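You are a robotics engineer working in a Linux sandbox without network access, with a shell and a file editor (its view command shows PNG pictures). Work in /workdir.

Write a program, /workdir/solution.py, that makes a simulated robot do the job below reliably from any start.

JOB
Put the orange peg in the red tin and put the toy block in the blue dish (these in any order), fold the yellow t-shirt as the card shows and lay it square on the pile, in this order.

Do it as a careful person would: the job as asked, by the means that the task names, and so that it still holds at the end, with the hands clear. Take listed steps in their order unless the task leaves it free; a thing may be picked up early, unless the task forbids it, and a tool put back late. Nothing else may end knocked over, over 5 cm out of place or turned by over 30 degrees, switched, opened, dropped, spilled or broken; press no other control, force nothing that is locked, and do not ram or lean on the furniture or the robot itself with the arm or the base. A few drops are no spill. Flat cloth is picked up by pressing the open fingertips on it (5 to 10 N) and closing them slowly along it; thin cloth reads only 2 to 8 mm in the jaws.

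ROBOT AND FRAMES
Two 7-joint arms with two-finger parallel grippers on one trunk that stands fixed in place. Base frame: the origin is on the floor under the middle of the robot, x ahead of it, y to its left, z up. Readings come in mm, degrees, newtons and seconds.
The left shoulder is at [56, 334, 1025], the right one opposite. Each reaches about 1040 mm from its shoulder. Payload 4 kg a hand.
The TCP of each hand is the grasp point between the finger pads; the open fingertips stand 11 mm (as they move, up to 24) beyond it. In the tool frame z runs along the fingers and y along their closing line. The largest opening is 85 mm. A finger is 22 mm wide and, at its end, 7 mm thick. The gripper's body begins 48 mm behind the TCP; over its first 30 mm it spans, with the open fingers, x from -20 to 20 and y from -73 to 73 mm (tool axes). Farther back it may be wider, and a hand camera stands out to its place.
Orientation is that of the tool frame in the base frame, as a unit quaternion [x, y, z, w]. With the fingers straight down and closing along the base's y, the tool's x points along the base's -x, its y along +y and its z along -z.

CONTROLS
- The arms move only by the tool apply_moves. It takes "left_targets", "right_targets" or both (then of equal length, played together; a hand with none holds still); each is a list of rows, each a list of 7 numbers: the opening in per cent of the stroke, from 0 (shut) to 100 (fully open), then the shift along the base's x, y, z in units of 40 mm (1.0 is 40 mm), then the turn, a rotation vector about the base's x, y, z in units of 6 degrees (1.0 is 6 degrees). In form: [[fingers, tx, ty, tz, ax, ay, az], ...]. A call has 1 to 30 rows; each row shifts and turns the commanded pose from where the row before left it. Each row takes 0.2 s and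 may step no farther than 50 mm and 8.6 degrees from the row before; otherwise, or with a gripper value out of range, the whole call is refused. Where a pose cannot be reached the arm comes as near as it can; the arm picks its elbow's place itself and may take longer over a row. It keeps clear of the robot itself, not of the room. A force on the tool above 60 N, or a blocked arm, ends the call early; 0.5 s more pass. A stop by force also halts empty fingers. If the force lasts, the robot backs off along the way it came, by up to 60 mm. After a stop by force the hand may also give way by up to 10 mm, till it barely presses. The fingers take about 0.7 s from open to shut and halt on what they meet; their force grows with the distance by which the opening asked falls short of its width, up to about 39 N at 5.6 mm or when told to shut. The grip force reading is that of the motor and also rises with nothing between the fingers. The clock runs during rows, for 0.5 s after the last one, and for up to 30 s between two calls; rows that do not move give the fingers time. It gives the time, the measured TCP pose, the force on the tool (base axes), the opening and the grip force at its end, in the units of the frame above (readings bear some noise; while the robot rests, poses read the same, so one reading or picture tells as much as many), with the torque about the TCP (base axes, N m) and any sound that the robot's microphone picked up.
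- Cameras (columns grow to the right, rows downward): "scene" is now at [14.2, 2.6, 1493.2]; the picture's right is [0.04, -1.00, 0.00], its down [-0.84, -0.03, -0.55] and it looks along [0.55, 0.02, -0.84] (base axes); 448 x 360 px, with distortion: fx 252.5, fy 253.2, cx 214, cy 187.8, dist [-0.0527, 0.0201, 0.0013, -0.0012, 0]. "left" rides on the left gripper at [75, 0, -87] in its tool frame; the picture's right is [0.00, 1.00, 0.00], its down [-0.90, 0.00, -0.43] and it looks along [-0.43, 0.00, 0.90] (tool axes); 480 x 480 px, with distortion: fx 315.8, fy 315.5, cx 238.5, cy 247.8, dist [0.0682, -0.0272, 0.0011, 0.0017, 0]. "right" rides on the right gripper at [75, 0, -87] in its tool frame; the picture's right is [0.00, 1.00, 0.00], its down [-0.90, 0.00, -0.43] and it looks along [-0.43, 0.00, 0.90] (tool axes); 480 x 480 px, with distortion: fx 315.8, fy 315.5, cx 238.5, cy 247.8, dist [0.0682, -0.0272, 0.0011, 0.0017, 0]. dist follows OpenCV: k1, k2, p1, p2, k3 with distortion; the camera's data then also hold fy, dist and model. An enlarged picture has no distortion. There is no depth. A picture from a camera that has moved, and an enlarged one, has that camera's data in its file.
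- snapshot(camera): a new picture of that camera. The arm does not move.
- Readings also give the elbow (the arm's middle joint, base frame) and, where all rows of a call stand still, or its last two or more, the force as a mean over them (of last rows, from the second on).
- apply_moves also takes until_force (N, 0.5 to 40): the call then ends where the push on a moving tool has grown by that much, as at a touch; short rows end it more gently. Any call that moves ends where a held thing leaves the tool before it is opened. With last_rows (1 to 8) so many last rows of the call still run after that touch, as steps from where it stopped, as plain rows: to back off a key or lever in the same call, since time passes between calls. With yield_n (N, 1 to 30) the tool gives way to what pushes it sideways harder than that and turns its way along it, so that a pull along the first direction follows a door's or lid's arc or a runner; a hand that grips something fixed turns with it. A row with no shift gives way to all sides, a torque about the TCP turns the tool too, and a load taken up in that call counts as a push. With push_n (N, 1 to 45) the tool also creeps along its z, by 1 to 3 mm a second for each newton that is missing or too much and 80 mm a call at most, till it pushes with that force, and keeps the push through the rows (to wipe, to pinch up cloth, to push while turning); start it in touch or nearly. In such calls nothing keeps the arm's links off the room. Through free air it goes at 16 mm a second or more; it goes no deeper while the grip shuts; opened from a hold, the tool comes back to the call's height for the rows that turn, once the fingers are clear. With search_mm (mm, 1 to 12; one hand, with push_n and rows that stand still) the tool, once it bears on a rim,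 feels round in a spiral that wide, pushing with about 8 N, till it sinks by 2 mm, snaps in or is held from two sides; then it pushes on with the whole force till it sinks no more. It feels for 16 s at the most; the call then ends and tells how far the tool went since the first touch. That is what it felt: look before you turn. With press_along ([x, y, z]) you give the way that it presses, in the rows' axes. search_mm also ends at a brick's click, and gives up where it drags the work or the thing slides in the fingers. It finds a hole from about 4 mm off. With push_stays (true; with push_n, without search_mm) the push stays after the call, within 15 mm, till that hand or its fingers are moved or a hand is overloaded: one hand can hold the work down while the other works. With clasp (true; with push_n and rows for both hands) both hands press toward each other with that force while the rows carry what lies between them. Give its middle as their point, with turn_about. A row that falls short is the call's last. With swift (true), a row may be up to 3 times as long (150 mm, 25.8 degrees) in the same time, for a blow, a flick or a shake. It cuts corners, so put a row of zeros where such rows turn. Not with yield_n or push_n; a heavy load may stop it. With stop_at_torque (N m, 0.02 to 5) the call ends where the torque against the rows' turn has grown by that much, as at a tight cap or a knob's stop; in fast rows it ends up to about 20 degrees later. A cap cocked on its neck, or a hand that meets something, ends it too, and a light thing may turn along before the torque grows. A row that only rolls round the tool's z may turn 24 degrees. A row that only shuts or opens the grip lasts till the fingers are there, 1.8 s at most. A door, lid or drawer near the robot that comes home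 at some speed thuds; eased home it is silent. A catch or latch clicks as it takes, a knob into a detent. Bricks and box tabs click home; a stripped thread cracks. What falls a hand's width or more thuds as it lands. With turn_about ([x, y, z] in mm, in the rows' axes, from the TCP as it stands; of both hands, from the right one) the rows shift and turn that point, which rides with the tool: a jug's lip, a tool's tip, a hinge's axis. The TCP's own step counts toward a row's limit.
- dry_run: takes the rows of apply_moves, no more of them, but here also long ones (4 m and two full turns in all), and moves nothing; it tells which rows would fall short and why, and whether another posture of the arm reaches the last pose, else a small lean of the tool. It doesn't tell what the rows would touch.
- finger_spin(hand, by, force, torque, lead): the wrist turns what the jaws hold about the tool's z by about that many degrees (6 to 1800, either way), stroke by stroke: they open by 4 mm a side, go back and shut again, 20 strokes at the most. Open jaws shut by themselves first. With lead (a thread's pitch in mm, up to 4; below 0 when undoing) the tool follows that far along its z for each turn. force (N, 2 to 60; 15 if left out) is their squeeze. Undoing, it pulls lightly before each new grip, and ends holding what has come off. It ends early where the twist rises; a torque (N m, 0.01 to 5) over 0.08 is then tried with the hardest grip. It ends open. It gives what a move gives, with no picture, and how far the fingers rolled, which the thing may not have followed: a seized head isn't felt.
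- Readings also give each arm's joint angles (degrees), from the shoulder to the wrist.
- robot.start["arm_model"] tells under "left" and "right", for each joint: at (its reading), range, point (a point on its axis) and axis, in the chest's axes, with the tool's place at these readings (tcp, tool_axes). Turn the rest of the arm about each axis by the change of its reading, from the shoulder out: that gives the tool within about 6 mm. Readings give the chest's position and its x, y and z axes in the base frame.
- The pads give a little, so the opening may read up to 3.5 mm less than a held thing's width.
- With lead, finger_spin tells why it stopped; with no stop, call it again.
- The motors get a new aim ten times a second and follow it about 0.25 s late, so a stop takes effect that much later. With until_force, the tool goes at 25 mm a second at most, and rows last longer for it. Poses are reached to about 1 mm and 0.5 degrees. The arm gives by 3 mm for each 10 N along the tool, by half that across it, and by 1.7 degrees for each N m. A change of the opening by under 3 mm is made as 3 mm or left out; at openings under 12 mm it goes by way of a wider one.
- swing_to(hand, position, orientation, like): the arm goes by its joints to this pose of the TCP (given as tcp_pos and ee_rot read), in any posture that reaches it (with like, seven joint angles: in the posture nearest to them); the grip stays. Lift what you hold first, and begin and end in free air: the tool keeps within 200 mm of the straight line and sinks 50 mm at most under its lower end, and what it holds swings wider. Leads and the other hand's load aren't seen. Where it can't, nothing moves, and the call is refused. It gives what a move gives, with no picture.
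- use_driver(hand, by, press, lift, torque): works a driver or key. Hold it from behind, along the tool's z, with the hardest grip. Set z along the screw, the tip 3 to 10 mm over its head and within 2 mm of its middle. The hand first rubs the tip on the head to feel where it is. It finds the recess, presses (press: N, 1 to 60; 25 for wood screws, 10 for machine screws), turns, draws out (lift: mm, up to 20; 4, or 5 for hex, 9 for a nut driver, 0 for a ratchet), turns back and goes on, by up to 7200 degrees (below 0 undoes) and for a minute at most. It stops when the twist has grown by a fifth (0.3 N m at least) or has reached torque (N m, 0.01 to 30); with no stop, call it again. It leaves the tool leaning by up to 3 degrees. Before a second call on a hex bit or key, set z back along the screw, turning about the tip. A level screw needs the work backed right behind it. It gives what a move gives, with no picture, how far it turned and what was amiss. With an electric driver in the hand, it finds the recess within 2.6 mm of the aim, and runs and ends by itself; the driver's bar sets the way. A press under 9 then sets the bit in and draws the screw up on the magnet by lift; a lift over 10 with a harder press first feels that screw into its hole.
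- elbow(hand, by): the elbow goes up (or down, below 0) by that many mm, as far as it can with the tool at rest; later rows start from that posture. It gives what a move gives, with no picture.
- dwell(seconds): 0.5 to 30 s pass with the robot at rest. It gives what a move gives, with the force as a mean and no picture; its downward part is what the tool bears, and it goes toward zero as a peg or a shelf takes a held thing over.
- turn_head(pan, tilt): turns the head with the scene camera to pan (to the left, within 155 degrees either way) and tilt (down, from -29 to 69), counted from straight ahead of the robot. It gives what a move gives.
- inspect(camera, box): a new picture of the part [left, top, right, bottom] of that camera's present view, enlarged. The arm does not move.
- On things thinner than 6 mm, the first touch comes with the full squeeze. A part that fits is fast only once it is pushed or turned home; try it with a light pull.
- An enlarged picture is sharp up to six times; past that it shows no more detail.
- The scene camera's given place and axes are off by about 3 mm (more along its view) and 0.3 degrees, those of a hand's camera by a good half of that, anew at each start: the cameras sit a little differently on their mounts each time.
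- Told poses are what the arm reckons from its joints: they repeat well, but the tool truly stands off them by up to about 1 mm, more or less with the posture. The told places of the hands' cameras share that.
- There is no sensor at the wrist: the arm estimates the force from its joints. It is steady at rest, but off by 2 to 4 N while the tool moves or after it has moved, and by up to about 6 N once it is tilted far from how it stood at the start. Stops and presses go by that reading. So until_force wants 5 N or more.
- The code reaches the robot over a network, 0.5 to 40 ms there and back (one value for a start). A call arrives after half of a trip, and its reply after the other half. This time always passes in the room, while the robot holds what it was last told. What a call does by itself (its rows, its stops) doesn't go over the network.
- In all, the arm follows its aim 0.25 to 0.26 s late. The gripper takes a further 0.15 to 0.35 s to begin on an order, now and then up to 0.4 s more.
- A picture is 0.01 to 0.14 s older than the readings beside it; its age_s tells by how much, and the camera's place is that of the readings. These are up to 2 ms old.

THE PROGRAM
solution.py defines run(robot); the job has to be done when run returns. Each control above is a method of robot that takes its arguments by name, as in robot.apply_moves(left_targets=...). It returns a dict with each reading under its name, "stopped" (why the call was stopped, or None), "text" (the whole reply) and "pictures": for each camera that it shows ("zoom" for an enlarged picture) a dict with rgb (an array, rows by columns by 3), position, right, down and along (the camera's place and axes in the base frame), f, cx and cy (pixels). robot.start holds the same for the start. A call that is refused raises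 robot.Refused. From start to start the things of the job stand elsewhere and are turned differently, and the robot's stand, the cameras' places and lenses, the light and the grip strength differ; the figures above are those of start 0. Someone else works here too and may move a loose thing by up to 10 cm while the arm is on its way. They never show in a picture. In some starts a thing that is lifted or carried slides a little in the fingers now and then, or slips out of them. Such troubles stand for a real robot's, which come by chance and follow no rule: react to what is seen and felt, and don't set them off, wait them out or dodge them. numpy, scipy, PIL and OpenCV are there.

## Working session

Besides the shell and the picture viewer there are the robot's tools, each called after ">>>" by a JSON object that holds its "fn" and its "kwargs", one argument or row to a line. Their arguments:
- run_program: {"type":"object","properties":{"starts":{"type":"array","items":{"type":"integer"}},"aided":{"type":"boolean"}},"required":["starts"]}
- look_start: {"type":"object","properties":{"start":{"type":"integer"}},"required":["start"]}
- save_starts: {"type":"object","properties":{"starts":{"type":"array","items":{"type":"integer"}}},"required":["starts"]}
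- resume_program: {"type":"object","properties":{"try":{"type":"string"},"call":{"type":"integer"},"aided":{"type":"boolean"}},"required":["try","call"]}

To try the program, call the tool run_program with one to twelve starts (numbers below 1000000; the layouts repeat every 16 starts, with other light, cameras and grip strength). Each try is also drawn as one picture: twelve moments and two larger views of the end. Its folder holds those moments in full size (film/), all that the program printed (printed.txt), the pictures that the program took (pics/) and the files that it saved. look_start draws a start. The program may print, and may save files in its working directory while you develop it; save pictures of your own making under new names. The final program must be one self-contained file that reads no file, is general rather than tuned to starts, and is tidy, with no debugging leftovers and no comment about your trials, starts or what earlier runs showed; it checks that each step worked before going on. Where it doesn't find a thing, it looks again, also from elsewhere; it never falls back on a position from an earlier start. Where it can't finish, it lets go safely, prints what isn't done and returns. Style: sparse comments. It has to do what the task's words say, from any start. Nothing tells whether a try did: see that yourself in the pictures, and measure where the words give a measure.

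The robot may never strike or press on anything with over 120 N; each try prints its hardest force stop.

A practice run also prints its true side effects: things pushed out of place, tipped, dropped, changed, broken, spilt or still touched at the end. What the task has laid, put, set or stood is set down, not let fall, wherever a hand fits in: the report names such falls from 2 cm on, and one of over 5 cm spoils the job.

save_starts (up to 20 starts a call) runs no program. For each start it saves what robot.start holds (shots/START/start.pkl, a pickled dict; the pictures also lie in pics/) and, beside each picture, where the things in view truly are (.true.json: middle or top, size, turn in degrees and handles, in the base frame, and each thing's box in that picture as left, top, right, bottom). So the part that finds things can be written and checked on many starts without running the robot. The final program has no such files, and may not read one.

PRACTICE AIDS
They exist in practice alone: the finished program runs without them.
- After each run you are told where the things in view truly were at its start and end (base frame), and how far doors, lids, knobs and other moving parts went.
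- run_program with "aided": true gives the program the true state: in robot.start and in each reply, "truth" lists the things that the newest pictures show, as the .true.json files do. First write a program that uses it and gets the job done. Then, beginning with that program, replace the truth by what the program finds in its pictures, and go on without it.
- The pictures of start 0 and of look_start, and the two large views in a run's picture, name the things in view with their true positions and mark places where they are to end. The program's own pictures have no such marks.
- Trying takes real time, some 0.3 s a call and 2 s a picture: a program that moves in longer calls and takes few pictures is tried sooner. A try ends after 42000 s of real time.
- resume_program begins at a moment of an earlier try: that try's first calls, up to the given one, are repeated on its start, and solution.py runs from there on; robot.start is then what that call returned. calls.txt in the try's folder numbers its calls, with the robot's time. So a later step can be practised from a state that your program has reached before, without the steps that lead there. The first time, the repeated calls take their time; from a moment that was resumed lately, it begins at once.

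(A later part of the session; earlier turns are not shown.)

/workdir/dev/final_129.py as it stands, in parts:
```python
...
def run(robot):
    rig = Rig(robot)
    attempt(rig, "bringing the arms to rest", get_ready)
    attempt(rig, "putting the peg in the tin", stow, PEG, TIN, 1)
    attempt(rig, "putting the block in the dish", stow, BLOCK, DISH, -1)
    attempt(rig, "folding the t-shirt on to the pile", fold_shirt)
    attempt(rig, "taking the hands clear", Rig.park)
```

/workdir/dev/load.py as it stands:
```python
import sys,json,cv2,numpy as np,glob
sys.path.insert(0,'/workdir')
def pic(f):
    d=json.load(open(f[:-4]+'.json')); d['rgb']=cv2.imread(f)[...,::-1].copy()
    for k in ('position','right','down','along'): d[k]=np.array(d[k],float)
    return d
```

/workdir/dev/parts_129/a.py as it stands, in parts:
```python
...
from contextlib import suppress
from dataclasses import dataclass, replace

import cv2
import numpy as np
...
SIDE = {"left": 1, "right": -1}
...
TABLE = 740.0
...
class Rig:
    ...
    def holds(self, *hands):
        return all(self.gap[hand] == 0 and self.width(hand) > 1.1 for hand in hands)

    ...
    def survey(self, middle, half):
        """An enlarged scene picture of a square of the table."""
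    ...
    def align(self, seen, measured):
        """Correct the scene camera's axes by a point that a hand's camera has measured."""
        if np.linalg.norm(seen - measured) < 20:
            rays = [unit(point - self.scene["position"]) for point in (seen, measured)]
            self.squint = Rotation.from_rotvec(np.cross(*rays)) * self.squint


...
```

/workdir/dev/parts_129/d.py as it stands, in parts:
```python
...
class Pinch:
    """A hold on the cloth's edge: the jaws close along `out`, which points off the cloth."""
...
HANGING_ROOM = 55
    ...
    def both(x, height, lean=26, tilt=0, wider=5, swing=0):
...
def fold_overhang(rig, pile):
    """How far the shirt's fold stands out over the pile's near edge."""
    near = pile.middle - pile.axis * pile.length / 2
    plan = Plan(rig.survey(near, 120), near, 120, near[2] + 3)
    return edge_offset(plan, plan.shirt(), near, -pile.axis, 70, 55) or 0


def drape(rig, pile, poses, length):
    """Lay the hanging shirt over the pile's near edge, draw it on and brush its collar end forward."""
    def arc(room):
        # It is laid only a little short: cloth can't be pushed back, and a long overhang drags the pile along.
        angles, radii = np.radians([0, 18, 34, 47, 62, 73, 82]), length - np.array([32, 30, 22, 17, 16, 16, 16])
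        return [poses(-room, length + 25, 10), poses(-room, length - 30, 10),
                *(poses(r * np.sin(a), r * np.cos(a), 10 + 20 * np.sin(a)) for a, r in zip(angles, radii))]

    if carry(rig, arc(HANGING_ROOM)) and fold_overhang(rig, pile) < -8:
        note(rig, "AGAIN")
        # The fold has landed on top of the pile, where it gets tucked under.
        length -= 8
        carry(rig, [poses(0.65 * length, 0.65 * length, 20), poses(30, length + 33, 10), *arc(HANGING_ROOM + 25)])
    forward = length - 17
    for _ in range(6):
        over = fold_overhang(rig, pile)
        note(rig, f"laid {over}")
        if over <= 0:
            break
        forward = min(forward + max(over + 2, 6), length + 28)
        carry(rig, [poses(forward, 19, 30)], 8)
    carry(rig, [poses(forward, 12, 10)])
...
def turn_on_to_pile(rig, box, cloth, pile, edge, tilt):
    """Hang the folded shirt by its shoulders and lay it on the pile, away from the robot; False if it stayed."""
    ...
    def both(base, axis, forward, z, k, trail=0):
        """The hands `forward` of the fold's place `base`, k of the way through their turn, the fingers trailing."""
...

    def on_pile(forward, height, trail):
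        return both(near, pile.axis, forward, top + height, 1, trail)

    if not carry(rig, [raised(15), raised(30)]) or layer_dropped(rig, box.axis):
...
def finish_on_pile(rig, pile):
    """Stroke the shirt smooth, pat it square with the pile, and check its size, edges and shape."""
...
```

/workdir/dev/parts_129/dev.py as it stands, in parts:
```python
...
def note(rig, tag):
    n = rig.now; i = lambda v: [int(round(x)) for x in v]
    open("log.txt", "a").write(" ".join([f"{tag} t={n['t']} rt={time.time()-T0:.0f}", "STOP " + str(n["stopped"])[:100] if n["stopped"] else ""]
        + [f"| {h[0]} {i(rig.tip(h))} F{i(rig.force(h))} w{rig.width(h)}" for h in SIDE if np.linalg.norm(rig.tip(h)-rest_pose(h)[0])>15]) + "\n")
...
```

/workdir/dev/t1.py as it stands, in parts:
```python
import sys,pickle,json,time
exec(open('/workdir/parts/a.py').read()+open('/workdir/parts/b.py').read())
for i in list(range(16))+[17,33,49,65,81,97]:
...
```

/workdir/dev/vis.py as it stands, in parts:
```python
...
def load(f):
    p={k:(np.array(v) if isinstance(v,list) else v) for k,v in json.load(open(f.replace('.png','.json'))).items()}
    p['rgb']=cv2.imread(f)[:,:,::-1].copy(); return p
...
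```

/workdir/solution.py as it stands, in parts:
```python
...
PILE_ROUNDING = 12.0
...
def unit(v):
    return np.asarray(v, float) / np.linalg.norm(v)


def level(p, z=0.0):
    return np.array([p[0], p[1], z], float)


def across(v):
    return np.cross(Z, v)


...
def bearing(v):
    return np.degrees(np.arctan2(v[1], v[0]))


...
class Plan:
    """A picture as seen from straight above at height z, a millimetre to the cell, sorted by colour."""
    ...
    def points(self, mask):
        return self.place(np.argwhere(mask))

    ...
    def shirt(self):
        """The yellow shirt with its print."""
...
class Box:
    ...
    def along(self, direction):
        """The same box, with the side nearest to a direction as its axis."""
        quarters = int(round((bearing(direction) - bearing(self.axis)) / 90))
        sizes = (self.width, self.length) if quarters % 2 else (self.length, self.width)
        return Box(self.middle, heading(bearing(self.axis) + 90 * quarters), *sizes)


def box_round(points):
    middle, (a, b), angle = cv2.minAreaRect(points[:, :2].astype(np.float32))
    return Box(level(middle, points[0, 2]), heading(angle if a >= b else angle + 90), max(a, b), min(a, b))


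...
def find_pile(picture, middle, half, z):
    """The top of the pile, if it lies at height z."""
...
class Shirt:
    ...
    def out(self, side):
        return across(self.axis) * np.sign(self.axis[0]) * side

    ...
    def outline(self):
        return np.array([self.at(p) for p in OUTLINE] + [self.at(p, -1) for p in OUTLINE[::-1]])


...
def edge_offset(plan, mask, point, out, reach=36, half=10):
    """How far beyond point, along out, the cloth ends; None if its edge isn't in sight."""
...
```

```bash
cd /workdir && grep -n "^def find_pile" -A22 solution.py; cat > dev/pilem.py <<'E'
import sys,re; sys.path[:0]=['/workdir/dev','/workdir']
from load import *
from solution import *
ims=[]
for r in [r for k in sys.argv[1].split(',') for r in sorted(glob.glob(f'/workdir/runs/{k}_*'),key=lambda r:int(r.split('start')[-1]))]:
    n=int(r.split('start')[-1])
    T={t['name']:t for t in json.load(open(f'/workdir/shots/{n%16}/pics/000_scene.true.json'))['things'] if 'centre' in t}['folded green t-shirt']
    c=level(T['centre'],801)
    fs=sorted(glob.glob(r+'/pics/*.png')); out=[]
    for i in range(len(fs)-2):
        if 'zoom' in fs[i] and 'right' in fs[i+1] and 'right' in fs[i+2]:
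            views=[pic(fs[i+1]),pic(fs[i+2])]
            (_, left, eye), (_, right, _) = (view["position"] for view in views)
            if abs(left-right-140)>15: continue
            z=795
            for _ in range(2):
                boxes=[find_pile(v,c,200,z) for v in views]
                if None in boxes: break
                z = eye - (eye - z) * (left - right) / (left - right - (boxes[0].middle - boxes[1].middle)[1])
            if None in boxes: out.append('none'); continue
            m=(boxes[0].middle+boxes[1].middle)/2
            out.append('%s d=(%.0f,%.0f) z=%.0f %dx%d/%d t=%.1f'%(fs[i+1][-13:-10],*(m-c)[:2],z,boxes[0].length+7,boxes[0].width+7,boxes[1].width+7,bearing(unit(boxes[0].axis+boxes[1].axis))-T['yaw']-90))
    print(n,' | '.join(out))
E
python3 dev/pilem.py 117,129
```

```text
383:def find_pile(picture, middle, half, z):
384-    """The top of the pile, if it lies at height z."""
385-    plan = Plan(picture, middle, half, z)
386-    for blob in blobs(morph(plan.mask("green"), cv2.MORPH_CLOSE, 3), 8):
387-        box = box_round(plan.points(blob)).along(X)
388-        if min(box.length, box.width) > 120:
389-            return box
390-    return None
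391-
392-
393-def table_edge(picture, inside):
394-    """How far ahead the table begins, given a point near its front."""
395-    plan = Plan(picture, inside, 250, TABLE)
396-    light = np.log(plan.rgb.astype(np.float32) + 10)
397-    change = np.abs(ndimage.gaussian_filter1d(light, 1.5, axis=0, order=1)).sum(-1)
398-    profile = np.percentile(change, 30, axis=1)[150:245]
399-    peaks = np.flatnonzero((profile == ndimage.maximum_filter1d(profile, 7)) & (profile > 0.3 * profile.max()))
400-    return plan.corner[0] + 150 + peaks[-1]
401-
402-
403-# Half of a t-shirt's outline: from the hem along the shirt, and out from its middle.
404-HEM_CORNER, ARMPIT, CUFF_LOW, CUFF_TOP, SHOULDER, COLLAR, NECK = OUTLINE = np.array(
405-    [(0, 151), (236, 151), (225, 186), (306, 230), (364, 123), (399, 50), (385, 25)], float)
181 072 d=(-1,-3) z=790 195x179/177 t=0.0 | 213 d=(-1,-3) z=790 198x181/176 t=0.0
182 072 d=(-0,-1) z=788 199x182/179 t=0.0 | 214 d=(-0,-2) z=787 199x182/178 t=0.0
184 072 d=(-2,-4) z=786 197x180/178 t=0.7 | 214 d=(-1,-4) z=788 199x182/179 t=0.7
185 072 d=(-2,-2) z=788 198x181/179 t=0.0 | 214 d=(-2,-2) z=787 198x181/179 t=0.3
192 071 d=(-5,-0) z=789 197x181/177 t=0.3 | 220 d=(-5,-1) z=787 198x181/178 t=0.7
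194 071 d=(-3,-1) z=783 198x180/178 t=0.7 | 213 d=(-2,-0) z=785 200x182/179 t=0.0
195 143 d=(-3,-2) z=790 196x180/176 t=0.0 | 292 d=(-3,-3) z=792 196x180/176 t=0.3
196 072 d=(-2,2) z=793 197x180/177 t=0.3 | 214 d=(-2,1) z=793 196x179/176 t=0.3
197 072 d=(-2,-0) z=791 197x180/177 t=0.0 | 220 d=(-2,-1) z=787 197x180/178 t=0.7
198 071 d=(1,-2) z=786 198x182/179 t=0.3 | 213 d=(1,-2) z=787 199x182/179 t=0.0
199 072 d=(-1,0) z=789 198x182/178 t=0.0 | 214 d=(-2,0) z=788 198x180/178 t=0.3
200 072 d=(-5,-2) z=792 198x181/179 t=0.0 | 214 d=(-5,-2) z=791 197x180/178 t=0.0
201 072 d=(-1,-0) z=789 201x183/180 t=0.3 | 214 d=(-1,0) z=791 198x182/178 t=0.3
202 071 d=(-4,-2) z=792 198x182/177 t=0.3 | 213 d=(-4,-3) z=789 198x182/179 t=1.0
203 071 d=(-6,-4) z=790 196x179/177 t=0.0 | 213 d=(-5,-3) z=790 199x182/179 t=0.0
204 072 d=(-3,-2) z=789 198x182/179 t=0.1 | 214 d=(-3,-2) z=790 197x181/179 t=-0.3
205 072 d=(-3,-2) z=789 199x182/178 t=0.7 | 214 d=(-2,-2) z=789 199x182/179 t=0.7
206 089 d=(-4,-1) z=789 198x181/179 t=0.3 | 230 d=(-4,-1) z=790 198x181/179 t=0.0
207 072 d=(-3,-2) z=792 196x179/177 t=0.3 | 214 d=(-3,-2) z=790 197x181/178 t=1.0
208 072 d=(-2,-1) z=789 199x181/178 t=0.7 | 214 d=(-1,-1) z=788 200x183/179 t=0.3
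210 071 d=(-3,-1) z=787 198x181/178 t=0.0 | 213 d=(-2,-2) z=787 199x182/178 t=0.0
211 072 d=(-3,-2) z=787 198x182/178 t=0.7 | 214 d=(-3,-2) z=786 199x182/178 t=0.0
212 072 d=(-5,-3) z=789 198x181/176 t=0.3 | 213 d=(-6,-3) z=789 197x180/177 t=0.3
213 072 d=(-2,-1) z=789 199x182/178 t=0.0 | 213 d=(-3,-1) z=788 198x181/178 t=0.3
```

```bash
cd /workdir && sed -n 255,345p solution.py; cat dev/laid.py | head -30; ls runs | sed 's/_.*//' | uniq -c | awk '$1>=10{printf "%s ",$2}'; sed -n 170,200p runs/129_start206/calls.txt | cut -c1-150
```

```text
    pale = (np.linalg.norm(tint - (0.03, 0.07), axis=1) < 0.2) & (light > 60) & (rgb.max(1) < 250)
    if pale.mean() < 0.02:
        return np.array([0.03, 0.07])
    return np.median(tint[pale & (light >= np.median(light[pale]))], axis=0)


class Plan:
    """A picture as seen from straight above at height z, a millimetre to the cell, sorted by colour."""

    def __init__(self, picture, middle, half, z=CLOTH):
        self.corner, self.z = np.round(middle[:2]) - half, z
        cells = np.moveaxis(np.indices((2 * half + 1,) * 2), 0, -1)
        pixels = project(picture, self.place(cells)).astype(np.float32)
        self.seen = ((pixels >= 1) & (pixels <= np.array(picture["rgb"].shape[1::-1]) - 2)).all(-1)
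        self.rgb = cv2.remap(cv2.GaussianBlur(picture["rgb"], (0, 0), 0.8), pixels, None, cv2.INTER_LINEAR)
        self.tint = chroma(self.rgb) - white_of(picture)
        far = [np.min([np.linalg.norm(self.tint - c, axis=-1) for c in shades], 0) for shades in COLOURS.values()]
        self.dark = self.rgb.max(-1) < 45
        self.label = np.where(self.seen & ~self.dark, np.argmin(far, 0), -1)

    def place(self, cells):
        return np.concatenate([cells + self.corner, np.full(cells.shape[:-1] + (1,), self.z)], -1)

    def points(self, mask):
        return self.place(np.argwhere(mask))

    def sample(self, grid, points):
        return ndimage.map_coordinates(grid.astype(np.float32), np.moveaxis(points[..., :2] - self.corner, -1, 0),
                                       order=1)

    def mask(self, *names):
        return np.isin(self.label, [list(COLOURS).index(name) for name in names])

    def shirt(self):
        """The yellow shirt with its print."""
        found = blobs(self.mask("shirt"), 2)
        if not found:
            return np.zeros_like(self.seen)
        rim = morph(found[0], cv2.MORPH_DILATE, 4) & (self.tint[..., 1] > 0.33) & (self.label >= 0)
        return ndimage.binary_fill_holes(morph(found[0] | rim, cv2.MORPH_CLOSE, 4))


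def morph(mask, operation, radius):
    disc = cv2.getStructuringElement(cv2.MORPH_ELLIPSE, (2 * radius + 1,) * 2)
    return cv2.morphologyEx(mask.astype(np.uint8), operation, disc) > 0


def blobs(mask, radius):
    """The parts of a mask that are thicker than a disc, the largest first."""
    labels, count = ndimage.label(morph(mask, cv2.MORPH_OPEN, radius))
    areas = np.bincount(labels.ravel(), minlength=count + 1)[1:]
    return [labels == i + 1 for i in np.argsort(-areas)[:12] if areas[i] > 150]


@dataclass
class Box:
    middle: np.ndarray
    axis: np.ndarray
    length: float
    width: float

    def corners(self):
        return np.array([self.middle + i * self.length / 2 * self.axis + j * self.width / 2 * across(self.axis)
                         for i, j in ((1, 1), (1, -1), (-1, -1), (-1, 1))])

    def distance(self, points):
        d = np.abs((points - self.middle) @ np.stack([self.axis, across(self.axis)], 1))
        return np.linalg.norm(np.maximum(d - (self.length / 2, self.width / 2), 0), axis=-1)

    def along(self, direction):
        """The same box, with the side nearest to a direction as its axis."""
        quarters = int(round((bearing(direction) - bearing(self.axis)) / 90))
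        sizes = (self.width, self.length) if quarters % 2 else (self.length, self.width)
        return Box(self.middle, heading(bearing(self.axis) + 90 * quarters), *sizes)


def box_round(points):
    middle, (a, b), angle = cv2.minAreaRect(points[:, :2].astype(np.float32))
    return Box(level(middle, points[0, 2]), heading(angle if a >= b else angle + 90), max(a, b), min(a, b))


@dataclass
class Kind:
    """What a thing looks like: its colours, its height and the limits of its outline."""
    name: str
    colours: tuple
    height: float
    lengths: tuple
    widths: tuple


import sys,re; sys.path[:0]=['/workdir/dev','/workdir']
from load import *
from solution import *
# usage: laid.py RUNS [cols]: the shirt just after the turn-over
ims=[]
for r in [r for k in sys.argv[1].split(',') for r in sorted(glob.glob(f'/workdir/runs/{k}'+('' if 'start' in k else '*')),key=lambda r:int(r.split('start')[-1]))]:
    for f in sorted(glob.glob(r+'/pics/*zoom.png')):
        p=pic(f); plan=Plan(p,np.array([600,20,0.]),330); m=plan.shirt()
        if m.sum()<80000 or (plan.mask('red')&morph(m,cv2.MORPH_DILATE,25)).sum()>2500: continue
        s=fit_shirt(plan); c=plan.points(m); 
        im=Plan(p,np.array([600,c[:,1].mean(),0]),250).rgb[::-1,::-1,::-1][20:-10].copy()
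        im=cv2.resize(cv2.convertScaleAbs(im,alpha=min(2.5,225/max(1,np.percentile(im[...,2],97)))),(260,244),interpolation=cv2.INTER_AREA)
        cv2.putText(im,r.split('start')[-1]+f' {s.match:.3f} {s.scale[0]:.2f} {s.scale[1]:.2f}',(4,12),0,.45,(255,0,255),1); ims.append(im); break
cols=int(sys.argv[2]) if len(sys.argv)>2 else 6
while len(ims)%cols: ims.append(ims[0]*0)
cv2.imwrite('/tmp/a.png',np.vstack([np.hstack(ims[i:i+cols]) for i in range(0,len(ims),cols)]))
014 015 016 017 018 019 021 025 026 027 033 044 056 057 060 063 073 074 077 080 089 094 100 104 117 129 170 263.6 s apply_moves
171 263.6 s inspect
172 267.6 s apply_moves
173 267.6 s snapshot
174 271.1 s apply_moves
175 272.2 s apply_moves
176 273.7 s apply_moves
177 275.0 s apply_moves
178 276.3 s apply_moves
179 278.2 s apply_moves
180 278.9 s apply_moves
181 280.4 s apply_moves
182 285.4 s apply_moves
183 285.4 s snapshot
184 285.4 s snapshot
185 286.4 s apply_moves
186 287.5 s apply_moves
187 289.0 s apply_moves
188 290.9 s apply_moves
189 294.6 s apply_moves
190 296.6 s apply_moves
191 296.6 s snapshot
192 300.1 s apply_moves
193 300.1 s inspect
194 303.2 s apply_moves
195 303.2 s snapshot
196 305.0 s apply_moves
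197 305.0 s snapshot
198 307.5 s apply_moves
199 308.2 s apply_moves
200 315.2 s swing_to
```

```bash
cd /workdir && cat > dev/skew.py <<'E'
import sys,re,pickle; sys.path[:0]=['/workdir/dev','/workdir']
from load import *
from solution import *
rows=[]; ims=[]
for r in [r for k in sys.argv[1].split(',') for r in sorted(glob.glob(f'/workdir/runs/{k}_*'),key=lambda r:int(r.split('start')[-1]))]:
    n=int(r.split('start')[-1])
    T={t['name']:t for t in json.load(open(f'/workdir/shots/{n%16}/pics/000_scene.true.json'))['things'] if 'centre' in t}['folded green t-shirt']
    c=level(T['centre'],801)
    fs=sorted(glob.glob(r+'/pics/*.png')); piles=[]
    for i in range(len(fs)-2):
        if 'zoom' in fs[i] and 'right' in fs[i+1] and 'right' in fs[i+2]:
            views=[pic(fs[i+1]),pic(fs[i+2])]
            (_, left, eye), (_, right, _) = (view["position"] for view in views)
            if abs(left-right-140)>15: continue
            z=795
            for _ in range(2):
                boxes=[find_pile(v,c,200,z) for v in views]
                if None in boxes: break
                z = eye - (eye - z) * (left - right) / (left - right - (boxes[0].middle - boxes[1].middle)[1])
            if None in boxes: continue
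            piles.append((i,Box(level((boxes[0].middle + boxes[1].middle) / 2, z + PILE_ROUNDING),unit(boxes[0].axis + boxes[1].axis), boxes[0].length + 7, boxes[0].width + 7)))
    if len(piles)<2: continue
    i0,p0=piles[0]; outline=p0.middle-Z*PILE_ROUNDING
    seen=find_pile(pic(fs[i0+3]),outline,200,outline[2]); shift=level(outline-seen.middle)
    i,pile=piles[-1]
    last=max(j for j,f in enumerate(fs) if 'zoom' in f)
    if last+1>=len(fs): continue
    first=last
    while 'zoom' in fs[first-1]: first-=1
    p=pic(fs[first+2]); p['position']=np.array(p['position'])+shift
    near = pile.middle - pile.axis * pile.length / 2; ac=across(pile.axis)
    plan=Plan(p,near,150,near[2]+3); m=plan.shirt()
    ov=[edge_offset(plan,m,near+s*50*ac,-pile.axis,70,12) or 0 for s in (1,-1)]
    own=(plan.points(m)-near)@np.stack([pile.axis,ac],1)
    b=own[(own[:,0]>0)&(own[:,0]<25)]
    if not len(b): continue
    L,R=b[:,1].max(),b[:,1].min()
    res=[]
    for f in (fs[last+1],fs[-1]):
        pl=Plan(pic(f),pile.middle,160,pile.middle[2]+10); o=(pl.points(pl.shirt())-pile.middle)@np.stack([pile.axis,ac,Z],1)
        nb=o[o[:,0]<-40]; fb=o[o[:,0]>30]
        res+=[(nb[:,1].max()+nb[:,1].min())/2,(fb[:,1].max()+fb[:,1].min())/2,bearing(box_round(o).along(X).axis),np.abs(o[:,1]).max()-pile.width/2]
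    rows.append([int(r.split('/')[-1][:3]),n,ov[0]-ov[1],(ov[0]+ov[1])/2,L,R,(L+R)/2,pile.middle[1],*res])
    im=plan.rgb[::-1,::-1,::-1][40:220].copy(); im=cv2.convertScaleAbs(im,alpha=min(2,225/max(1,np.percentile(im[...,2],97))))
    cv2.putText(im,f'{n} {(L+R)/2:.0f} > {res[0]:.0f}',(4,170),0,.5,(255,0,255),2); ims.append(cv2.resize(im,(225,135)))
A=np.array(rows); pickle.dump(A,open('/tmp/skew.pk','wb'))
np.set_printoptions(linewidth=200,suppress=True,precision=2)
print('run n dOv ov L R mid pileY | near far turn out | near far turn out')
for a in A[np.argsort(A[:,8])]: print(' '.join('%4.0f'%v for v in a))
print(np.corrcoef(A[:,[2,4,5,6,8,9,10]].T))
while len(ims)%7: ims.append(ims[0]*0)
cv2.imwrite('/tmp/a.png',np.vstack([np.hstack(ims[i:i+7]) for i in range(0,len(ims),7)]))
E
python3 dev/skew.py 100,104,117,129
```

```text
run n dOv ov L R mid pileY | near far turn out | near far turn out
 104  178   13    3   78 -107  -15 -330  -10   -4    3   10   -6   -0    2    6
 104  190   11    9   74 -108  -17 -278  -10    0    5   10  -10    0    4    8
 129  203    4   22   76 -109  -16 -333   -9   -8    1    6  -10   -8    0    9
 104  209    9   10   77 -113  -18 -380   -8   -5    5    9   -8   -3    4    7
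 117  196    2   18   85 -100   -7 -329   -8   -9    1    8   -6   -7   -0    8
 104  189    9   20   86 -106  -10 -281   -8   -6    3   10   -5   -3    2    5
 100  165    9   20   73  -97  -12 -332   -7   -6    3   -1   -7   -3    2   -0
 117  195   23   28   76 -104  -14 -333   -7   -2    4    1   -2   -1    0   -1
 129  207    0    8   78 -112  -17 -332   -6   -6   -1   10    0   -1   -0    4
 129  204    6   22   84 -101   -8 -340   -6   -8    0    2   -4   -3    1    3
 100  167    5   32   82  -98   -8 -331   -5   -5   -0    7   -5   -5    0    7
 117  192   13   17   76 -101  -13 -281   -5    0    6    4   -3    4    3    1
 129  202    6   12   82 -106  -12 -433   -4    1    3    2   -2    4    3    7
 100  174    5   26   83  -94   -5 -281   -4   -5    0   -0   -2   -3    0   -0
 100  168    9   31   91  -95   -2 -380   -3   -0    2    2   -2    2    1    1
 100  170    7   28   84 -100   -8 -433   -3   -2    2    4   -3    1    1    6
 117  199    3   15   85 -100   -7 -330   -3   -2   -2    2   -2   -1   -2    2
 104  191   -2    8   87 -105   -9 -333   -1   -2    3    5    0    2    0    8
 100  173    6   18   80  -95   -7 -281   -1   -1   -1   -2   -0    1   -0   -2
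 104  187    7    8   76 -101  -12 -331    0    1    0   -6    3    2   -1   -2
 129  212    3   20   87 -101   -7 -333    0    3    2    1    5    7    2    7
 117  200    5   -3   90 -100   -6 -382    0    4    4    4    0    2    2    4
 129  213   11   10   84 -100   -8 -331    1    6    3    4    1    6    2    6
 129  208   -3   12   85  -94   -4 -281    1   -3   -4   -3    2   -1   -2   -2
 117  194   -8    8   97  -90    4 -330    2   -6   -6    2    1   -2   -2    3
 117  181   -6   16   90  -95   -2 -333    2   -2   -1   -2    1   -5   -2    2
 100  172    0   34   95  -83    6 -336    3    2   -0   -2    2    2    1   -3
 129  205   -3   18   88  -92   -2 -282    4   -4   -5    3    5   -0   -2    5
 100  169   -7   16   80  -96   -8 -430    4   -5   -3   -2    3   -5   -2   -2
 117  184   -2   16   84  -99   -8 -384    4   -1   -2    2    2   -3   -1    2
 104  183   -4   -2   83  -95   -6 -333    4   -2   -5   -2    4    1   -4    1
 129  211    2    2   88  -92   -2 -332    4   -4   -3    2    4   -3   -3    2
 117  197    6   10   83 -101   -9 -331    4    4   -3    4    5    6   -1    8
 100  171   -1   12   85  -89   -2 -334    5   -1   -4    4    5    1   -3    4
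 104  179    5    3   89  -91   -1 -331    6    2   -2    2    4    2    0    0
 104  188   -4   12   90  -88    1 -336    6    7    1    3    4    4    0    1
 100  175   -7   23   91  -85    3 -331    6   -5   -6    5    5   -4   -5    4
 104  186   -7    7   89 -102   -6 -434    7    4   -2    7    4    3   -0    7
 117  198   -1   18   95 -103   -4 -382    7    3   -3    9    6    5    0   11
 100  164   -4   22   88  -84    2 -329    8   -1   -4    6    5   -1   -4    1
 117  182   -8    8   92  -92    0 -382    9   -2   -4    6   10    3   -3    8
 104  176    7    5  100  -87    6 -281    9    8   -0   13    4    5    0    9
 117  185   -8    2   94  -93    0 -432   11    3   -5   10   11    6   -4   10
 129  210   -6   14   98  -82    8 -332   12    2   -7   12    8    2   -4    8
 129  201  -11   11   98  -93    3 -430   17    8   -8   22   15   10   -6   18
 100  166   -1   33  110  -75   17 -382   17   11   -8   20   14   12   -6   14
 129  206  -14   18  106  -74   16 -281   19    4  -10   20   16    6   -6   14
[[ 1.   -0.62 -0.55 -0.62 -0.72 -0.15  0.79]
 [-0.62  1.    0.76  0.93  0.82  0.55 -0.68]
 [-0.55  0.76  1.    0.94  0.78  0.41 -0.72]
 [-0.62  0.93  0.94  1.    0.85  0.51 -0.75]
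 [-0.72  0.82  0.78  0.85  1.    0.67 -0.81]
 [-0.15  0.55  0.41  0.51  0.67  1.   -0.23]
 [ 0.79 -0.68 -0.72 -0.75 -0.81 -0.23  1.  ]]
```

```bash
cd /workdir && python3 - <<'E'
import pickle,numpy as np
A=pickle.load(open('/tmp/skew.pk','rb'))
np.set_printoptions(precision=3,suppress=True,linewidth=200)
for name,cols in (('mid',[6]),('mid,dOv',[6,2]),('mid,dOv,y',[6,2,7]),('mid,y',[6,7])):
  for const in (1,0):
    M=np.c_[A[:,cols],const*np.ones(len(A))]
    for t,k in (('near',8),('far',9),('turn',10)):
        w=np.linalg.lstsq(M,A[:,k],rcond=None)[0]; print(name,const,t,w,'res %.1f of %.1f'%((M@w-A[:,k]).std(),A[:,k].std()))
e=0.8*A[:,6]-0.25*A[:,2]-0.02*A[:,7]
print([(int(a[1]),round(x),round(a[8])) for a,x in zip(A,e) if abs(x)>7])
E
grep -n "def survey" -A22 solution.py; grep -n "def align" -A8 solution.py; grep -n "def fold_overhang" -B2 -A36 parts/*.py | grep -n note; sed -n 200,216p runs/129_start206/calls.txt
```

```text
mid 1 near [0.794 5.237] res 3.8 of 7.2
mid 1 far [0.301 0.738] res 3.9 of 4.6
mid 1 turn [-0.364 -2.798] res 2.5 of 3.8
mid 0 near [0.491 0.   ] res 4.5 of 7.2
mid 0 far [0.259 0.   ] res 4.0 of 4.6
mid 0 turn [-0.202  0.   ] res 2.8 of 3.8
mid,dOv 1 near [ 0.608 -0.316  4.869] res 3.4 of 7.2
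mid,dOv 1 far [0.402 0.171 0.938] res 3.8 of 4.6
mid,dOv 1 turn [-0.205  0.271 -2.482] res 2.0 of 3.8
mid,dOv 0 near [ 0.264 -0.436  0.   ] res 4.0 of 7.2
mid,dOv 0 far [0.335 0.148 0.   ] res 3.8 of 4.6
mid,dOv 0 turn [-0.029  0.332  0.   ] res 2.3 of 3.8
mid,dOv,y 1 near [ 0.642 -0.255 -0.025 -3.65 ] res 3.2 of 7.2
mid,dOv,y 1 far [ 0.442  0.242 -0.029 -9.065] res 3.6 of 4.6
mid,dOv,y 1 turn [-0.2    0.28  -0.004 -3.762] res 2.0 of 3.8
mid,dOv,y 0 near [ 0.634 -0.278 -0.015  0.   ] res 3.2 of 7.2
mid,dOv,y 0 far [ 0.421  0.184 -0.003  0.   ] res 3.8 of 4.6
mid,dOv,y 0 turn [-0.208  0.256  0.007  0.   ] res 2.0 of 3.8
mid,y 1 near [ 0.792 -0.035 -6.795] res 3.5 of 7.2
mid,y 1 far [ 0.3   -0.02  -6.081] res 3.8 of 4.6
mid,y 1 turn [-0.364  0.007 -0.305] res 2.5 of 3.8
mid,y 0 near [ 0.802 -0.016  0.   ] res 3.6 of 7.2
mid,y 0 far [ 0.309 -0.003  0.   ] res 3.9 of 4.6
mid,y 0 turn [-0.363  0.008  0.   ] res 2.5 of 3.8
[(164, 9, 8), (166, 22, 17), (172, 12, 3), (175, 11, 6), (176, 9, 9), (178, -8, -10), (188, 8, 6), (190, -11, -10), (209, -9, -8), (182, 10, 9), (185, 11, 11), (192, -8, -5), (194, 12, 2), (195, -10, -7), (201, 14, 17), (203, -7, -9), (206, 22, 19), (210, 15, 12)]
194:    def survey(self, middle, half):
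195-        """An enlarged scene picture of a square of the table."""
196-        corners = [level(middle, z) + [dx, dy, 0] for dx in (-half, half) for dy in (-half, half)
197-                   for z in (TABLE, TABLE + 60)]
198-        pixels = project(self.scene, np.array(corners))
199-        size = self.scene["rgb"].shape[1::-1]
200-        box = np.r_[np.clip(pixels.min(0), 0, size), np.clip(pixels.max(0) + 1, 0, size)]
201-        picture = self.robot.inspect(camera="scene", box=[int(v) for v in box])["pictures"]["zoom"]
202-        return {**picture, **{axis: self.squint.apply(picture[axis]) for axis in ("right", "down", "along")}}
203-
204-    def align(self, seen, measured):
205-        """Correct the scene camera's axes by a point that a hand's camera has measured."""
206-        if np.linalg.norm(seen - measured) < 20:
207-            rays = [unit(point - self.scene["position"]) for point in (seen, measured)]
208-            self.squint = Rotation.from_rotvec(np.cross(*rays)) * self.squint
209-
210-
211-def rest_pose(hand):
212-    return np.array([430, 560 * SIDE[hand], TABLE + 230]), attitude(X)
213-
214-
215-def within_reach(hand, tip, rot):
216-    """tip, drawn level toward or away from the shoulder as far as the arm needs."""
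204:    def align(self, seen, measured):
205-        """Correct the scene camera's axes by a point that a hand's camera has measured."""
206-        if np.linalg.norm(seen - measured) < 20:
207-            rays = [unit(point - self.scene["position"]) for point in (seen, measured)]
208-            self.squint = Rotation.from_rotvec(np.cross(*rays)) * self.squint
209-
210-
211-def rest_pose(hand):
212-    return np.array([430, 560 * SIDE[hand], TABLE + 230]), attitude(X)
--
531:def align_scene(rig, pile):
532-    outline = pile.middle - Z * PILE_ROUNDING
533-    seen = find_pile(rig.survey(outline, 200), outline, 200, outline[2])
534-    if seen:
535-        rig.align(seen.middle, outline)
536-
537-
538-def close_look(rig, hand, kind, box):
539-    """A thing's outline from straight above it, following it if it has been moved."""
19:parts/d.py-441-        note(rig, "AGAIN")
26:parts/d.py-448-        note(rig, f"laid {over}")
200 315.2 s swing_to
201 319.4 s apply_moves
202 320.7 s apply_moves
203 322.0 s apply_moves
204 323.3 s apply_moves
205 324.6 s apply_moves
206 327.7 s apply_moves
207 328.4 s apply_moves
208 329.8 s apply_moves
209 329.8 s inspect
210 336.0 s apply_moves
211 340.7 s apply_moves
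212 340.7 s inspect
213 340.8 s inspect
214 342.1 s apply_moves
215 342.1 s inspect
216 343.2 s apply_moves
```

```bash
cd /workdir && python3 - <<'E'
s=open('parts/d.py').read()
i=s.index('def drape('); j=s.index('    forward = length - 17')
print(s[i:j])
new='''def fold_swing(rig, pile):
    """How far to the left of its place the shirt's fold has landed, by its middle and its slant."""
    near, left = pile.middle - pile.axis * pile.length / 2, across(pile.axis)
    plan = Plan(rig.survey(near, 120), near, 150, near[2] + 14)
    cloth = plan.shirt()
    own = (plan.points(cloth) - near) @ np.stack([pile.axis, left], 1)
    band = own[np.abs(own[:, 0] - 6) < 12, 1]
    ends = [edge_offset(plan, cloth, near + side * 50 * left, -pile.axis, 70, 12) for side in SIDE.values()]
    if None in ends or not len(band):
        return 0
    return np.clip((band.min() + band.max()) / 3 + (ends[1] - ends[0]) / 4, -25, 25)


def drape(rig, pile, poses, length):
    """Lay the hanging shirt over the pile's near edge, draw it on and brush its collar end forward."""
    def arc(room):
        # It is laid only a little short: cloth can't be pushed back, and a long overhang drags the pile along.
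        angles, radii = np.radians([0, 18, 34, 47, 62, 73, 82]), length - np.array([32, 30, 22, 17, 16, 16, 16])
        return [poses(-room, length + 25, 10), poses(-room, length - 30, 10),
                *(poses(r * np.sin(a), r * np.cos(a), 10 + 20 * np.sin(a)) for a, r in zip(angles, radii))]

    def again(room):
        carry(rig, [poses(0.65 * length, 0.65 * length, 20), poses(30, length + 33, 10), *arc(room)])

    swing = fold_swing(rig, pile) if carry(rig, arc(HANGING_ROOM)) else 0
    note(rig, f"swing {swing:.1f}")
    if abs(swing) > 10:
        poses = partial(poses, swing=swing)
        again(HANGING_ROOM)
        note(rig, f"swing now {fold_swing(rig, pile):.1f}")
    if rig.holds(*SIDE) and fold_overhang(rig, pile) < -8:
        # The fold has landed on top of the pile, where it gets tucked under.
        note(rig, "AGAIN")
        length -= 8
        again(HANGING_ROOM + 25)
'''
s=s[:i]+new+s[j:]
old='''    def on_pile(forward, height, trail):
        return both(near, pile.axis, forward, top + height, 1, trail)
'''
assert old in s
s=s.replace(old,'''    def on_pile(forward, height, trail, swing=0):
        """For a shirt that swings to the left, both hands keep to the right, and the right one leads."""
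        base = near - 0.35 * swing * across(pile.axis)
        leads = {hand: 1 - side * 0.25 * swing / hanging for hand, side in SIDE.items()}
        return {hand: both(base, pile.axis, lead * forward, top + lead * height, 1, trail)[hand]
                for hand, lead in leads.items()}
''')
open('parts/d.py','w').write(s)
a=open('parts/a.py').read(); print(a[:600])
a=a.replace('from dataclasses import dataclass, replace\n','from dataclasses import dataclass, replace\nfrom functools import partial\n'); open('parts/a.py','w').write(a)
E
cat > dev/swingh.py <<'E'
import sys,re,pickle,subprocess,base64,zlib; sys.path[:0]=['/workdir/dev','/workdir']
from load import *
exec(open('/workdir/dev/final_129.py').read())
D={}
for a in sys.argv[1:]:
    k,n=a.split(':'); r=glob.glob(f'/workdir/runs/{k}_start{n}')[0]; n=int(n)
    T={t['name']:t for t in json.load(open(f'/workdir/shots/{n%16}/pics/000_scene.true.json'))['things'] if 'centre' in t}['folded green t-shirt']
    c=level(T['centre'],801)
    fs=sorted(glob.glob(r+'/pics/*.png')); piles=[]
    for i in range(len(fs)-2):
        if 'zoom' in fs[i] and 'right' in fs[i+1] and 'right' in fs[i+2]:
            views=[pic(fs[i+1]),pic(fs[i+2])]
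            (_, left, eye), (_, right, _) = (view["position"] for view in views)
            if abs(left-right-140)>15: continue
            z=795
            for _ in range(2):
                boxes=[find_pile(v,c,200,z) for v in views]
                z = eye - (eye - z) * (left - right) / (left - right - (boxes[0].middle - boxes[1].middle)[1])
            piles.append((i,Box(level((boxes[0].middle + boxes[1].middle) / 2, z + PILE_ROUNDING),unit(boxes[0].axis + boxes[1].axis), boxes[0].length + 7, boxes[0].width + 7)))
    i0,p0=piles[0]; outline=p0.middle-Z*PILE_ROUNDING
    seen=find_pile(pic(fs[i0+3]),outline,200,outline[2])
    i,pile=piles[-1]
    p=pic(fs[i-1]); plan=Plan(p,level(np.array(p['position'])),280,TABLE+8); cloth=plan.points(plan.shirt()); box=box_round(cloth).along(X)
    pin=end_pinches(box, cloth, -1, band=5, apart=92, slant=3, lean=36, depth=60, tilt=15, thickness=8)
    calls=[l.split() for l in open(r+'/calls.txt') if l[0].isdigit()]
    last=max(j for j,l in enumerate(calls) if l[3]=='inspect'); j=last
    while calls[j][3]!='snapshot': j-=1
    ins=[q for q in range(j,last) if calls[q][3]=='inspect']
    call=calls[ins[0]]
    print(r.split('/')[-1],'call',call[0])
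    B=lambda b:(b.middle.tolist(),b.axis.tolist(),float(b.length),float(b.width))
    D[float(call[1])]=(B(pile),B(box),seen.middle.tolist(),outline.tolist(),{h:(q.edge.tolist(),q.out.tolist(),q.facing.tolist()) for h,q in pin.items()})
src=f'''
D={D!r}
def exp(rig):
    global take, end_pinches, layer_dropped, carry
    pile,box,seen,outline,pin=D[min(D,key=lambda t:abs(t-rig.robot.start["t"]))]
    B=lambda b:Box(np.array(b[0]),np.array(b[1]),b[2],b[3])
    pile,box=B(pile),B(box); rig.align(np.array(seen),np.array(outline))
    take=lambda *a,**k:True; layer_dropped=lambda *a:False
    end_pinches=lambda *a,**k:{{h:Pinch(*map(np.array,v),36,60,15,8) for h,v in pin.items()}}
    real=carry
    def skip(*a,**k):
        global carry
        carry=real; return True
    carry=skip
    turn_on_to_pile(rig,box,None,pile,0,15)
    try: finish_on_pile(rig,pile)
    except Trouble as t: print(t)
'''
subprocess.run(['/workdir/dev/h.sh'],input=src.encode()); print(sorted(D))
E
python3 dev/swingh.py 129:201 129:206 100:166 129:210 104:190 117:194; cat parts/dev.py
```

```text
def drape(rig, pile, poses, length):
    """Lay the hanging shirt over the pile's near edge, draw it on and brush its collar end forward."""
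    def arc(room):
        # It is laid only a little short: cloth can't be pushed back, and a long overhang drags the pile along.
        angles, radii = np.radians([0, 18, 34, 47, 62, 73, 82]), length - np.array([32, 30, 22, 17, 16, 16, 16])
        return [poses(-room, length + 25, 10), poses(-room, length - 30, 10),
                *(poses(r * np.sin(a), r * np.cos(a), 10 + 20 * np.sin(a)) for a, r in zip(angles, radii))]

    if carry(rig, arc(HANGING_ROOM)) and fold_overhang(rig, pile) < -8:
        note(rig, "AGAIN")
        # The fold has landed on top of the pile, where it gets tucked under.
        length -= 8
        carry(rig, [poses(0.65 * length, 0.65 * length, 20), poses(30, length + 33, 10), *arc(HANGING_ROOM + 25)])

"""Put the peg in the tin and the block in the dish, then fold the t-shirt on to the pile."""
from contextlib import suppress
from dataclasses import dataclass, replace

import cv2
import numpy as np
from scipy import ndimage, optimize
from scipy.spatial.transform import Rotation

SIDE = {"left": 1, "right": -1}
X, Y, Z = np.eye(3)
STILL = np.zeros(3)
TABLE = 740.0
CLOTH = TABLE + 3
VESSEL_FLOOR = 4.0
PILE_ROUNDING = 12.0
NEAREST = 380.0
FINGERTIP = np.array([0, 0, 24.0])
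MM_PER_PERCENT = 0.85
REACH = 708
POSTURE = [-35, 20, -5, 92, 2, 68, 30]


class Trouble(Exception):
    """A step that cou
129_start201 call 192
129_start206 call 209
100_start166 call 190
129_start210 call 192
104_start190 call 196
117_start194 call 192
[301.1, 301.3, 305.1, 314.0, 315.4, 329.8]

import time
np.set_printoptions(precision=2, suppress=True)
T0 = time.time()
def setup(robot):
    k = PICK(robot) % len(VARIANTS)
    globals().update(VARIANTS[k]); open("log.txt", "a").write(f"variant {k} \n")
def PICK(robot):
    return int(round(robot.start["pictures"]["left"]["f"] * 10 + robot.start["pictures"]["scene"]["f"] * 10))
def note(rig, tag):
    n = rig.now; i = lambda v: [int(round(x)) for x in v]
    open("log.txt", "a").write(" ".join([f"{tag} t={n['t']} rt={time.time()-T0:.0f}", "STOP " + str(n["stopped"])[:100] if n["stopped"] else ""]
        + [f"| {h[0]} {i(rig.tip(h))} F{i(rig.force(h))} w{rig.width(h)}" for h in SIDE if np.linalg.norm(rig.tip(h)-rest_pose(h)[0])>15]) + "\n")
def peek(rig, *cams):
    for c in cams: rig.snapshot(c)
_send = Rig.send
def _logged(self, rows, **o):
    ok = _send(self, rows, **o)
    if (not ok and "until_force" not in o) or "heard" in self.now["text"] or "sound" in self.now["text"]:
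        note(self, "!! " + " / ".join(l[:160] for l in self.now["text"].splitlines() if any(w in l for w in ("short", "sound", "heard", "slid", "reach"))) + " q" + str([[int(a) for a in self.now[h+"_joint angles"]] for h in rows]))
    return ok
Rig.send = _logged
```

>>> {"fn": "resume_program", "kwargs": {
  "try": "129_start201",
  "call": 192
}}

```text
start 201: the program ran to its end; ended at 412 s after 57 calls; force stops 0; side effects: none; picture: runs/130_start201/film.png
truly, at the start (base frame, mm): orange peg middle [451.0, 206.0, 748.0], turned -103.0 degrees; red tin top [655.0, 285.0, 744.0], turned -90.0 degrees; toy block middle [728.0, -354.0, 756.0], turned 131.0 degrees; blue dish top [695.0, -470.0, 744.0], turned -90.0 degrees; yellow t-shirt middle [626.0, -39.0, 742.0], its own corners (two of the hem, then the upper outer ends) [[418.0, 107.0, 742.0], [424.0, -194.0, 742.0], [732.0, -267.0, 743.0], [722.0, 193.0, 743.0]], the middle of its top edge [806.0, -35.0, 742.0], 100% lying open; folded green t-shirt middle [530.0, -430.0, 791.0], turned -90.0 degrees; folded cream t-shirt middle [532.0, -425.0, 770.0], turned -89.0 degrees; red tin middle [655.0, 285.0, 760.0], turned -90.0 degrees; folded blue t-shirt middle [527.0, -431.0, 750.0], turned -91.0 degrees; blue dish middle [695.0, -470.0, 750.0], turned -90.0 degrees
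truly, at the end (base frame, mm): orange peg middle [661.0, 284.0, 752.0], turned 171.0 degrees; red tin top [655.0, 285.0, 744.0], turned -90.0 degrees; toy block middle [696.0, -471.0, 760.0], turned 79.0 degrees; blue dish top [695.0, -470.0, 744.0], turned -90.0 degrees; yellow t-shirt middle [525.0, -425.0, 814.0], its own corners (two of the hem, then the upper outer ends) [[610.0, -396.0, 812.0], [573.0, -460.0, 813.0], [514.0, -394.0, 810.0], [547.0, -470.0, 825.0]], the middle of its top edge [626.0, -429.0, 803.0], 27% lying open; folded green t-shirt middle [531.0, -430.0, 791.0], turned -90.0 degrees; folded cream t-shirt middle [532.0, -425.0, 770.0], turned -89.0 degrees; folded blue t-shirt middle [527.0, -431.0, 750.0], turned -91.0 degrees; blue dish middle [695.0, -470.0, 750.0], turned -90.0 degrees; red tin middle [655.0, 285.0, 760.0], turned -90.0 degrees
the t-shirt lies on the pile, but it sticks out by 16 mm
```

>>> {"fn": "resume_program", "kwargs": {
  "try": "129_start206",
  "call": 209
}}

```text
start 206: the program ran to its end; ended at 405 s after 43 calls; force stops 0; side effects: none; picture: runs/131_start206/film.png
truly, at the start (base frame, mm): orange peg middle [550.0, 394.0, 748.0], turned -68.0 degrees; red tin top [655.0, 435.0, 744.0], turned -90.0 degrees; toy block middle [727.0, -188.0, 756.0], turned 77.0 degrees; blue dish top [695.0, -320.0, 744.0], turned -90.0 degrees; yellow t-shirt middle [622.0, 119.0, 742.0], its own corners (two of the hem, then the upper outer ends) [[415.0, 267.0, 742.0], [419.0, -34.0, 742.0], [726.0, -110.0, 743.0], [720.0, 350.0, 743.0]], the middle of its top edge [802.0, 121.0, 742.0], 100% lying open; folded green t-shirt middle [530.0, -280.0, 791.0], turned -90.0 degrees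; folded cream t-shirt middle [532.0, -275.0, 770.0], turned -89.0 degrees; folded blue t-shirt middle [527.0, -281.0, 750.0], turned -91.0 degrees; blue dish middle [695.0, -320.0, 750.0], turned -90.0 degrees; red tin middle [655.0, 435.0, 760.0], turned -90.0 degrees
truly, at the end (base frame, mm): orange peg middle [657.0, 434.0, 752.0], turned 5.0 degrees; red tin top [655.0, 435.0, 744.0], turned -90.0 degrees; toy block middle [694.0, -320.0, 760.0], turned 92.0 degrees; blue dish top [695.0, -320.0, 744.0], turned -90.0 degrees; yellow t-shirt middle [523.0, -276.0, 812.0], its own corners (two of the hem, then the upper outer ends) [[615.0, -254.0, 811.0], [601.0, -322.0, 811.0], [550.0, -247.0, 814.0], [548.0, -309.0, 818.0]], the middle of its top edge [613.0, -276.0, 808.0], 27% lying open; folded green t-shirt middle [531.0, -280.0, 791.0], turned -90.0 degrees; folded cream t-shirt middle [532.0, -275.0, 770.0], turned -89.0 degrees; folded blue t-shirt middle [527.0, -281.0, 750.0], turned -91.0 degrees; blue dish middle [695.0, -320.0, 750.0], turned -90.0 degrees; red tin middle [655.0, 435.0, 760.0], turned -90.0 degrees
```

>>> {"fn": "resume_program", "kwargs": {
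  "try": "100_start166",
  "call": 190
}}

```text
start 166: the program ran to its end; ended at 363 s after 45 calls; force stops 0; side effects: none; picture: runs/132_start166/film.png
truly, at the start (base frame, mm): orange peg middle [560.0, 444.0, 748.0], turned 9.0 degrees; red tin top [655.0, 335.0, 744.0], turned -90.0 degrees; toy block middle [776.0, -267.0, 756.0], turned 148.0 degrees; blue dish top [695.0, -420.0, 744.0], turned -90.0 degrees; yellow t-shirt middle [625.0, -10.0, 742.0], its own corners (two of the hem, then the upper outer ends) [[420.0, 141.0, 742.0], [420.0, -161.0, 743.0], [726.0, -240.0, 743.0], [726.0, 220.0, 743.0]], the middle of its top edge [805.0, -10.0, 742.0], 100% lying open; folded green t-shirt middle [530.0, -380.0, 791.0], turned -90.0 degrees; folded cream t-shirt middle [532.0, -375.0, 770.0], turned -89.0 degrees; folded blue t-shirt middle [527.0, -381.0, 750.0], turned -91.0 degrees; red tin middle [655.0, 335.0, 760.0], turned -90.0 degrees; blue dish middle [695.0, -420.0, 750.0], turned -90.0 degrees
truly, at the end (base frame, mm): orange peg middle [657.0, 332.0, 752.0], turned 4.0 degrees; red tin top [655.0, 335.0, 744.0], turned -90.0 degrees; toy block middle [692.0, -420.0, 760.0], turned 171.0 degrees; blue dish top [695.0, -420.0, 744.0], turned -90.0 degrees; yellow t-shirt middle [518.0, -372.0, 813.0], its own corners (two of the hem, then the upper outer ends) [[610.0, -343.0, 809.0], [588.0, -438.0, 813.0], [522.0, -331.0, 811.0], [527.0, -419.0, 812.0]], the middle of its top edge [617.0, -368.0, 806.0], 28% lying open; folded green t-shirt middle [535.0, -381.0, 791.0], turned -90.0 degrees; folded cream t-shirt middle [532.0, -375.0, 770.0], turned -89.0 degrees; folded blue t-shirt middle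 [527.0, -381.0, 750.0], turned -91.0 degrees; blue dish middle [695.0, -420.0, 750.0], turned -90.0 degrees; red tin middle [655.0, 335.0, 760.0], turned -90.0 degrees
```

>>> {"fn": "resume_program", "kwargs": {
  "try": "129_start210",
  "call": 192
}}

```text
start 210: the program ran to its end; ended at 370 s after 41 calls; force stops 0; side effects: none; picture: runs/133_start210/film.png
truly, at the start (base frame, mm): orange peg middle [471.0, 389.0, 748.0], turned 29.0 degrees; red tin top [655.0, 385.0, 744.0], turned -90.0 degrees; toy block middle [770.0, -219.0, 756.0], turned -109.0 degrees; blue dish top [695.0, -370.0, 744.0], turned -90.0 degrees; yellow t-shirt middle [641.0, 57.0, 742.0], its own corners (two of the hem, then the upper outer ends) [[442.0, 216.0, 742.0], [430.0, -85.0, 742.0], [732.0, -177.0, 743.0], [751.0, 283.0, 743.0]], the middle of its top edge [821.0, 50.0, 742.0], 100% lying open; folded green t-shirt middle [531.0, -330.0, 791.0], turned -90.0 degrees; folded cream t-shirt middle [532.0, -325.0, 770.0], turned -89.0 degrees; folded blue t-shirt middle [527.0, -331.0, 750.0], turned -91.0 degrees; blue dish middle [695.0, -370.0, 750.0], turned -90.0 degrees; red tin middle [655.0, 385.0, 760.0], turned -90.0 degrees
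truly, at the end (base frame, mm): orange peg middle [657.0, 386.0, 752.0], turned 3.0 degrees; red tin top [655.0, 385.0, 744.0], turned -90.0 degrees; toy block middle [694.0, -370.0, 760.0], turned -93.0 degrees; blue dish top [695.0, -370.0, 744.0], turned -90.0 degrees; yellow t-shirt middle [521.0, -328.0, 812.0], its own corners (two of the hem, then the upper outer ends) [[615.0, -311.0, 811.0], [610.0, -366.0, 810.0], [530.0, -287.0, 809.0], [528.0, -376.0, 814.0]], the middle of its top edge [618.0, -331.0, 809.0], 27% lying open; folded green t-shirt middle [531.0, -330.0, 791.0], turned -90.0 degrees; folded cream t-shirt middle [532.0, -325.0, 770.0], turned -89.0 degrees; folded blue t-shirt middle [527.0, -331.0, 750.0], turned -91.0 degrees; blue dish middle [695.0, -370.0, 750.0], turned -90.0 degrees; red tin middle [655.0, 385.0, 760.0], turned -90.0 degrees
```

>>> {"fn": "resume_program", "kwargs": {
  "try": "104_start190",
  "call": 196
}}

```text
start 190: the program ran to its end; ended at 371 s after 36 calls; force stops 0; side effects: none; picture: runs/134_start190/film.png
truly, at the start (base frame, mm): orange peg middle [550.0, 394.0, 748.0], turned -68.0 degrees; red tin top [655.0, 435.0, 744.0], turned -90.0 degrees; toy block middle [727.0, -188.0, 756.0], turned 77.0 degrees; blue dish top [695.0, -320.0, 744.0], turned -90.0 degrees; yellow t-shirt middle [622.0, 119.0, 742.0], its own corners (two of the hem, then the upper outer ends) [[415.0, 267.0, 742.0], [419.0, -34.0, 742.0], [726.0, -110.0, 743.0], [720.0, 350.0, 743.0]], the middle of its top edge [802.0, 121.0, 742.0], 100% lying open; folded green t-shirt middle [531.0, -280.0, 791.0], turned -90.0 degrees; folded cream t-shirt middle [532.0, -275.0, 770.0],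 turned -89.0 degrees; folded blue t-shirt middle [527.0, -281.0, 750.0], turned -91.0 degrees; blue dish middle [695.0, -320.0, 750.0], turned -90.0 degrees; red tin middle [655.0, 435.0, 760.0], turned -90.0 degrees
truly, at the end (base frame, mm): orange peg middle [658.0, 436.0, 752.0], turned 5.0 degrees; red tin top [655.0, 435.0, 744.0], turned -90.0 degrees; toy block middle [696.0, -318.0, 760.0], turned 91.0 degrees; blue dish top [695.0, -320.0, 744.0], turned -90.0 degrees; yellow t-shirt middle [515.0, -285.0, 812.0], its own corners (two of the hem, then the upper outer ends) [[606.0, -256.0, 811.0], [608.0, -298.0, 811.0], [523.0, -235.0, 812.0], [525.0, -320.0, 814.0]], the middle of its top edge [604.0, -277.0, 817.0], 26% lying open; folded green t-shirt middle [556.0, -279.0, 791.0], turned -89.0 degrees; folded cream t-shirt middle [532.0, -275.0, 770.0], turned -89.0 degrees; folded blue t-shirt middle [527.0, -281.0, 750.0], turned -91.0 degrees; blue dish middle [695.0, -320.0, 750.0], turned -90.0 degrees; red tin middle [655.0, 435.0, 760.0], turned -90.0 degrees
```

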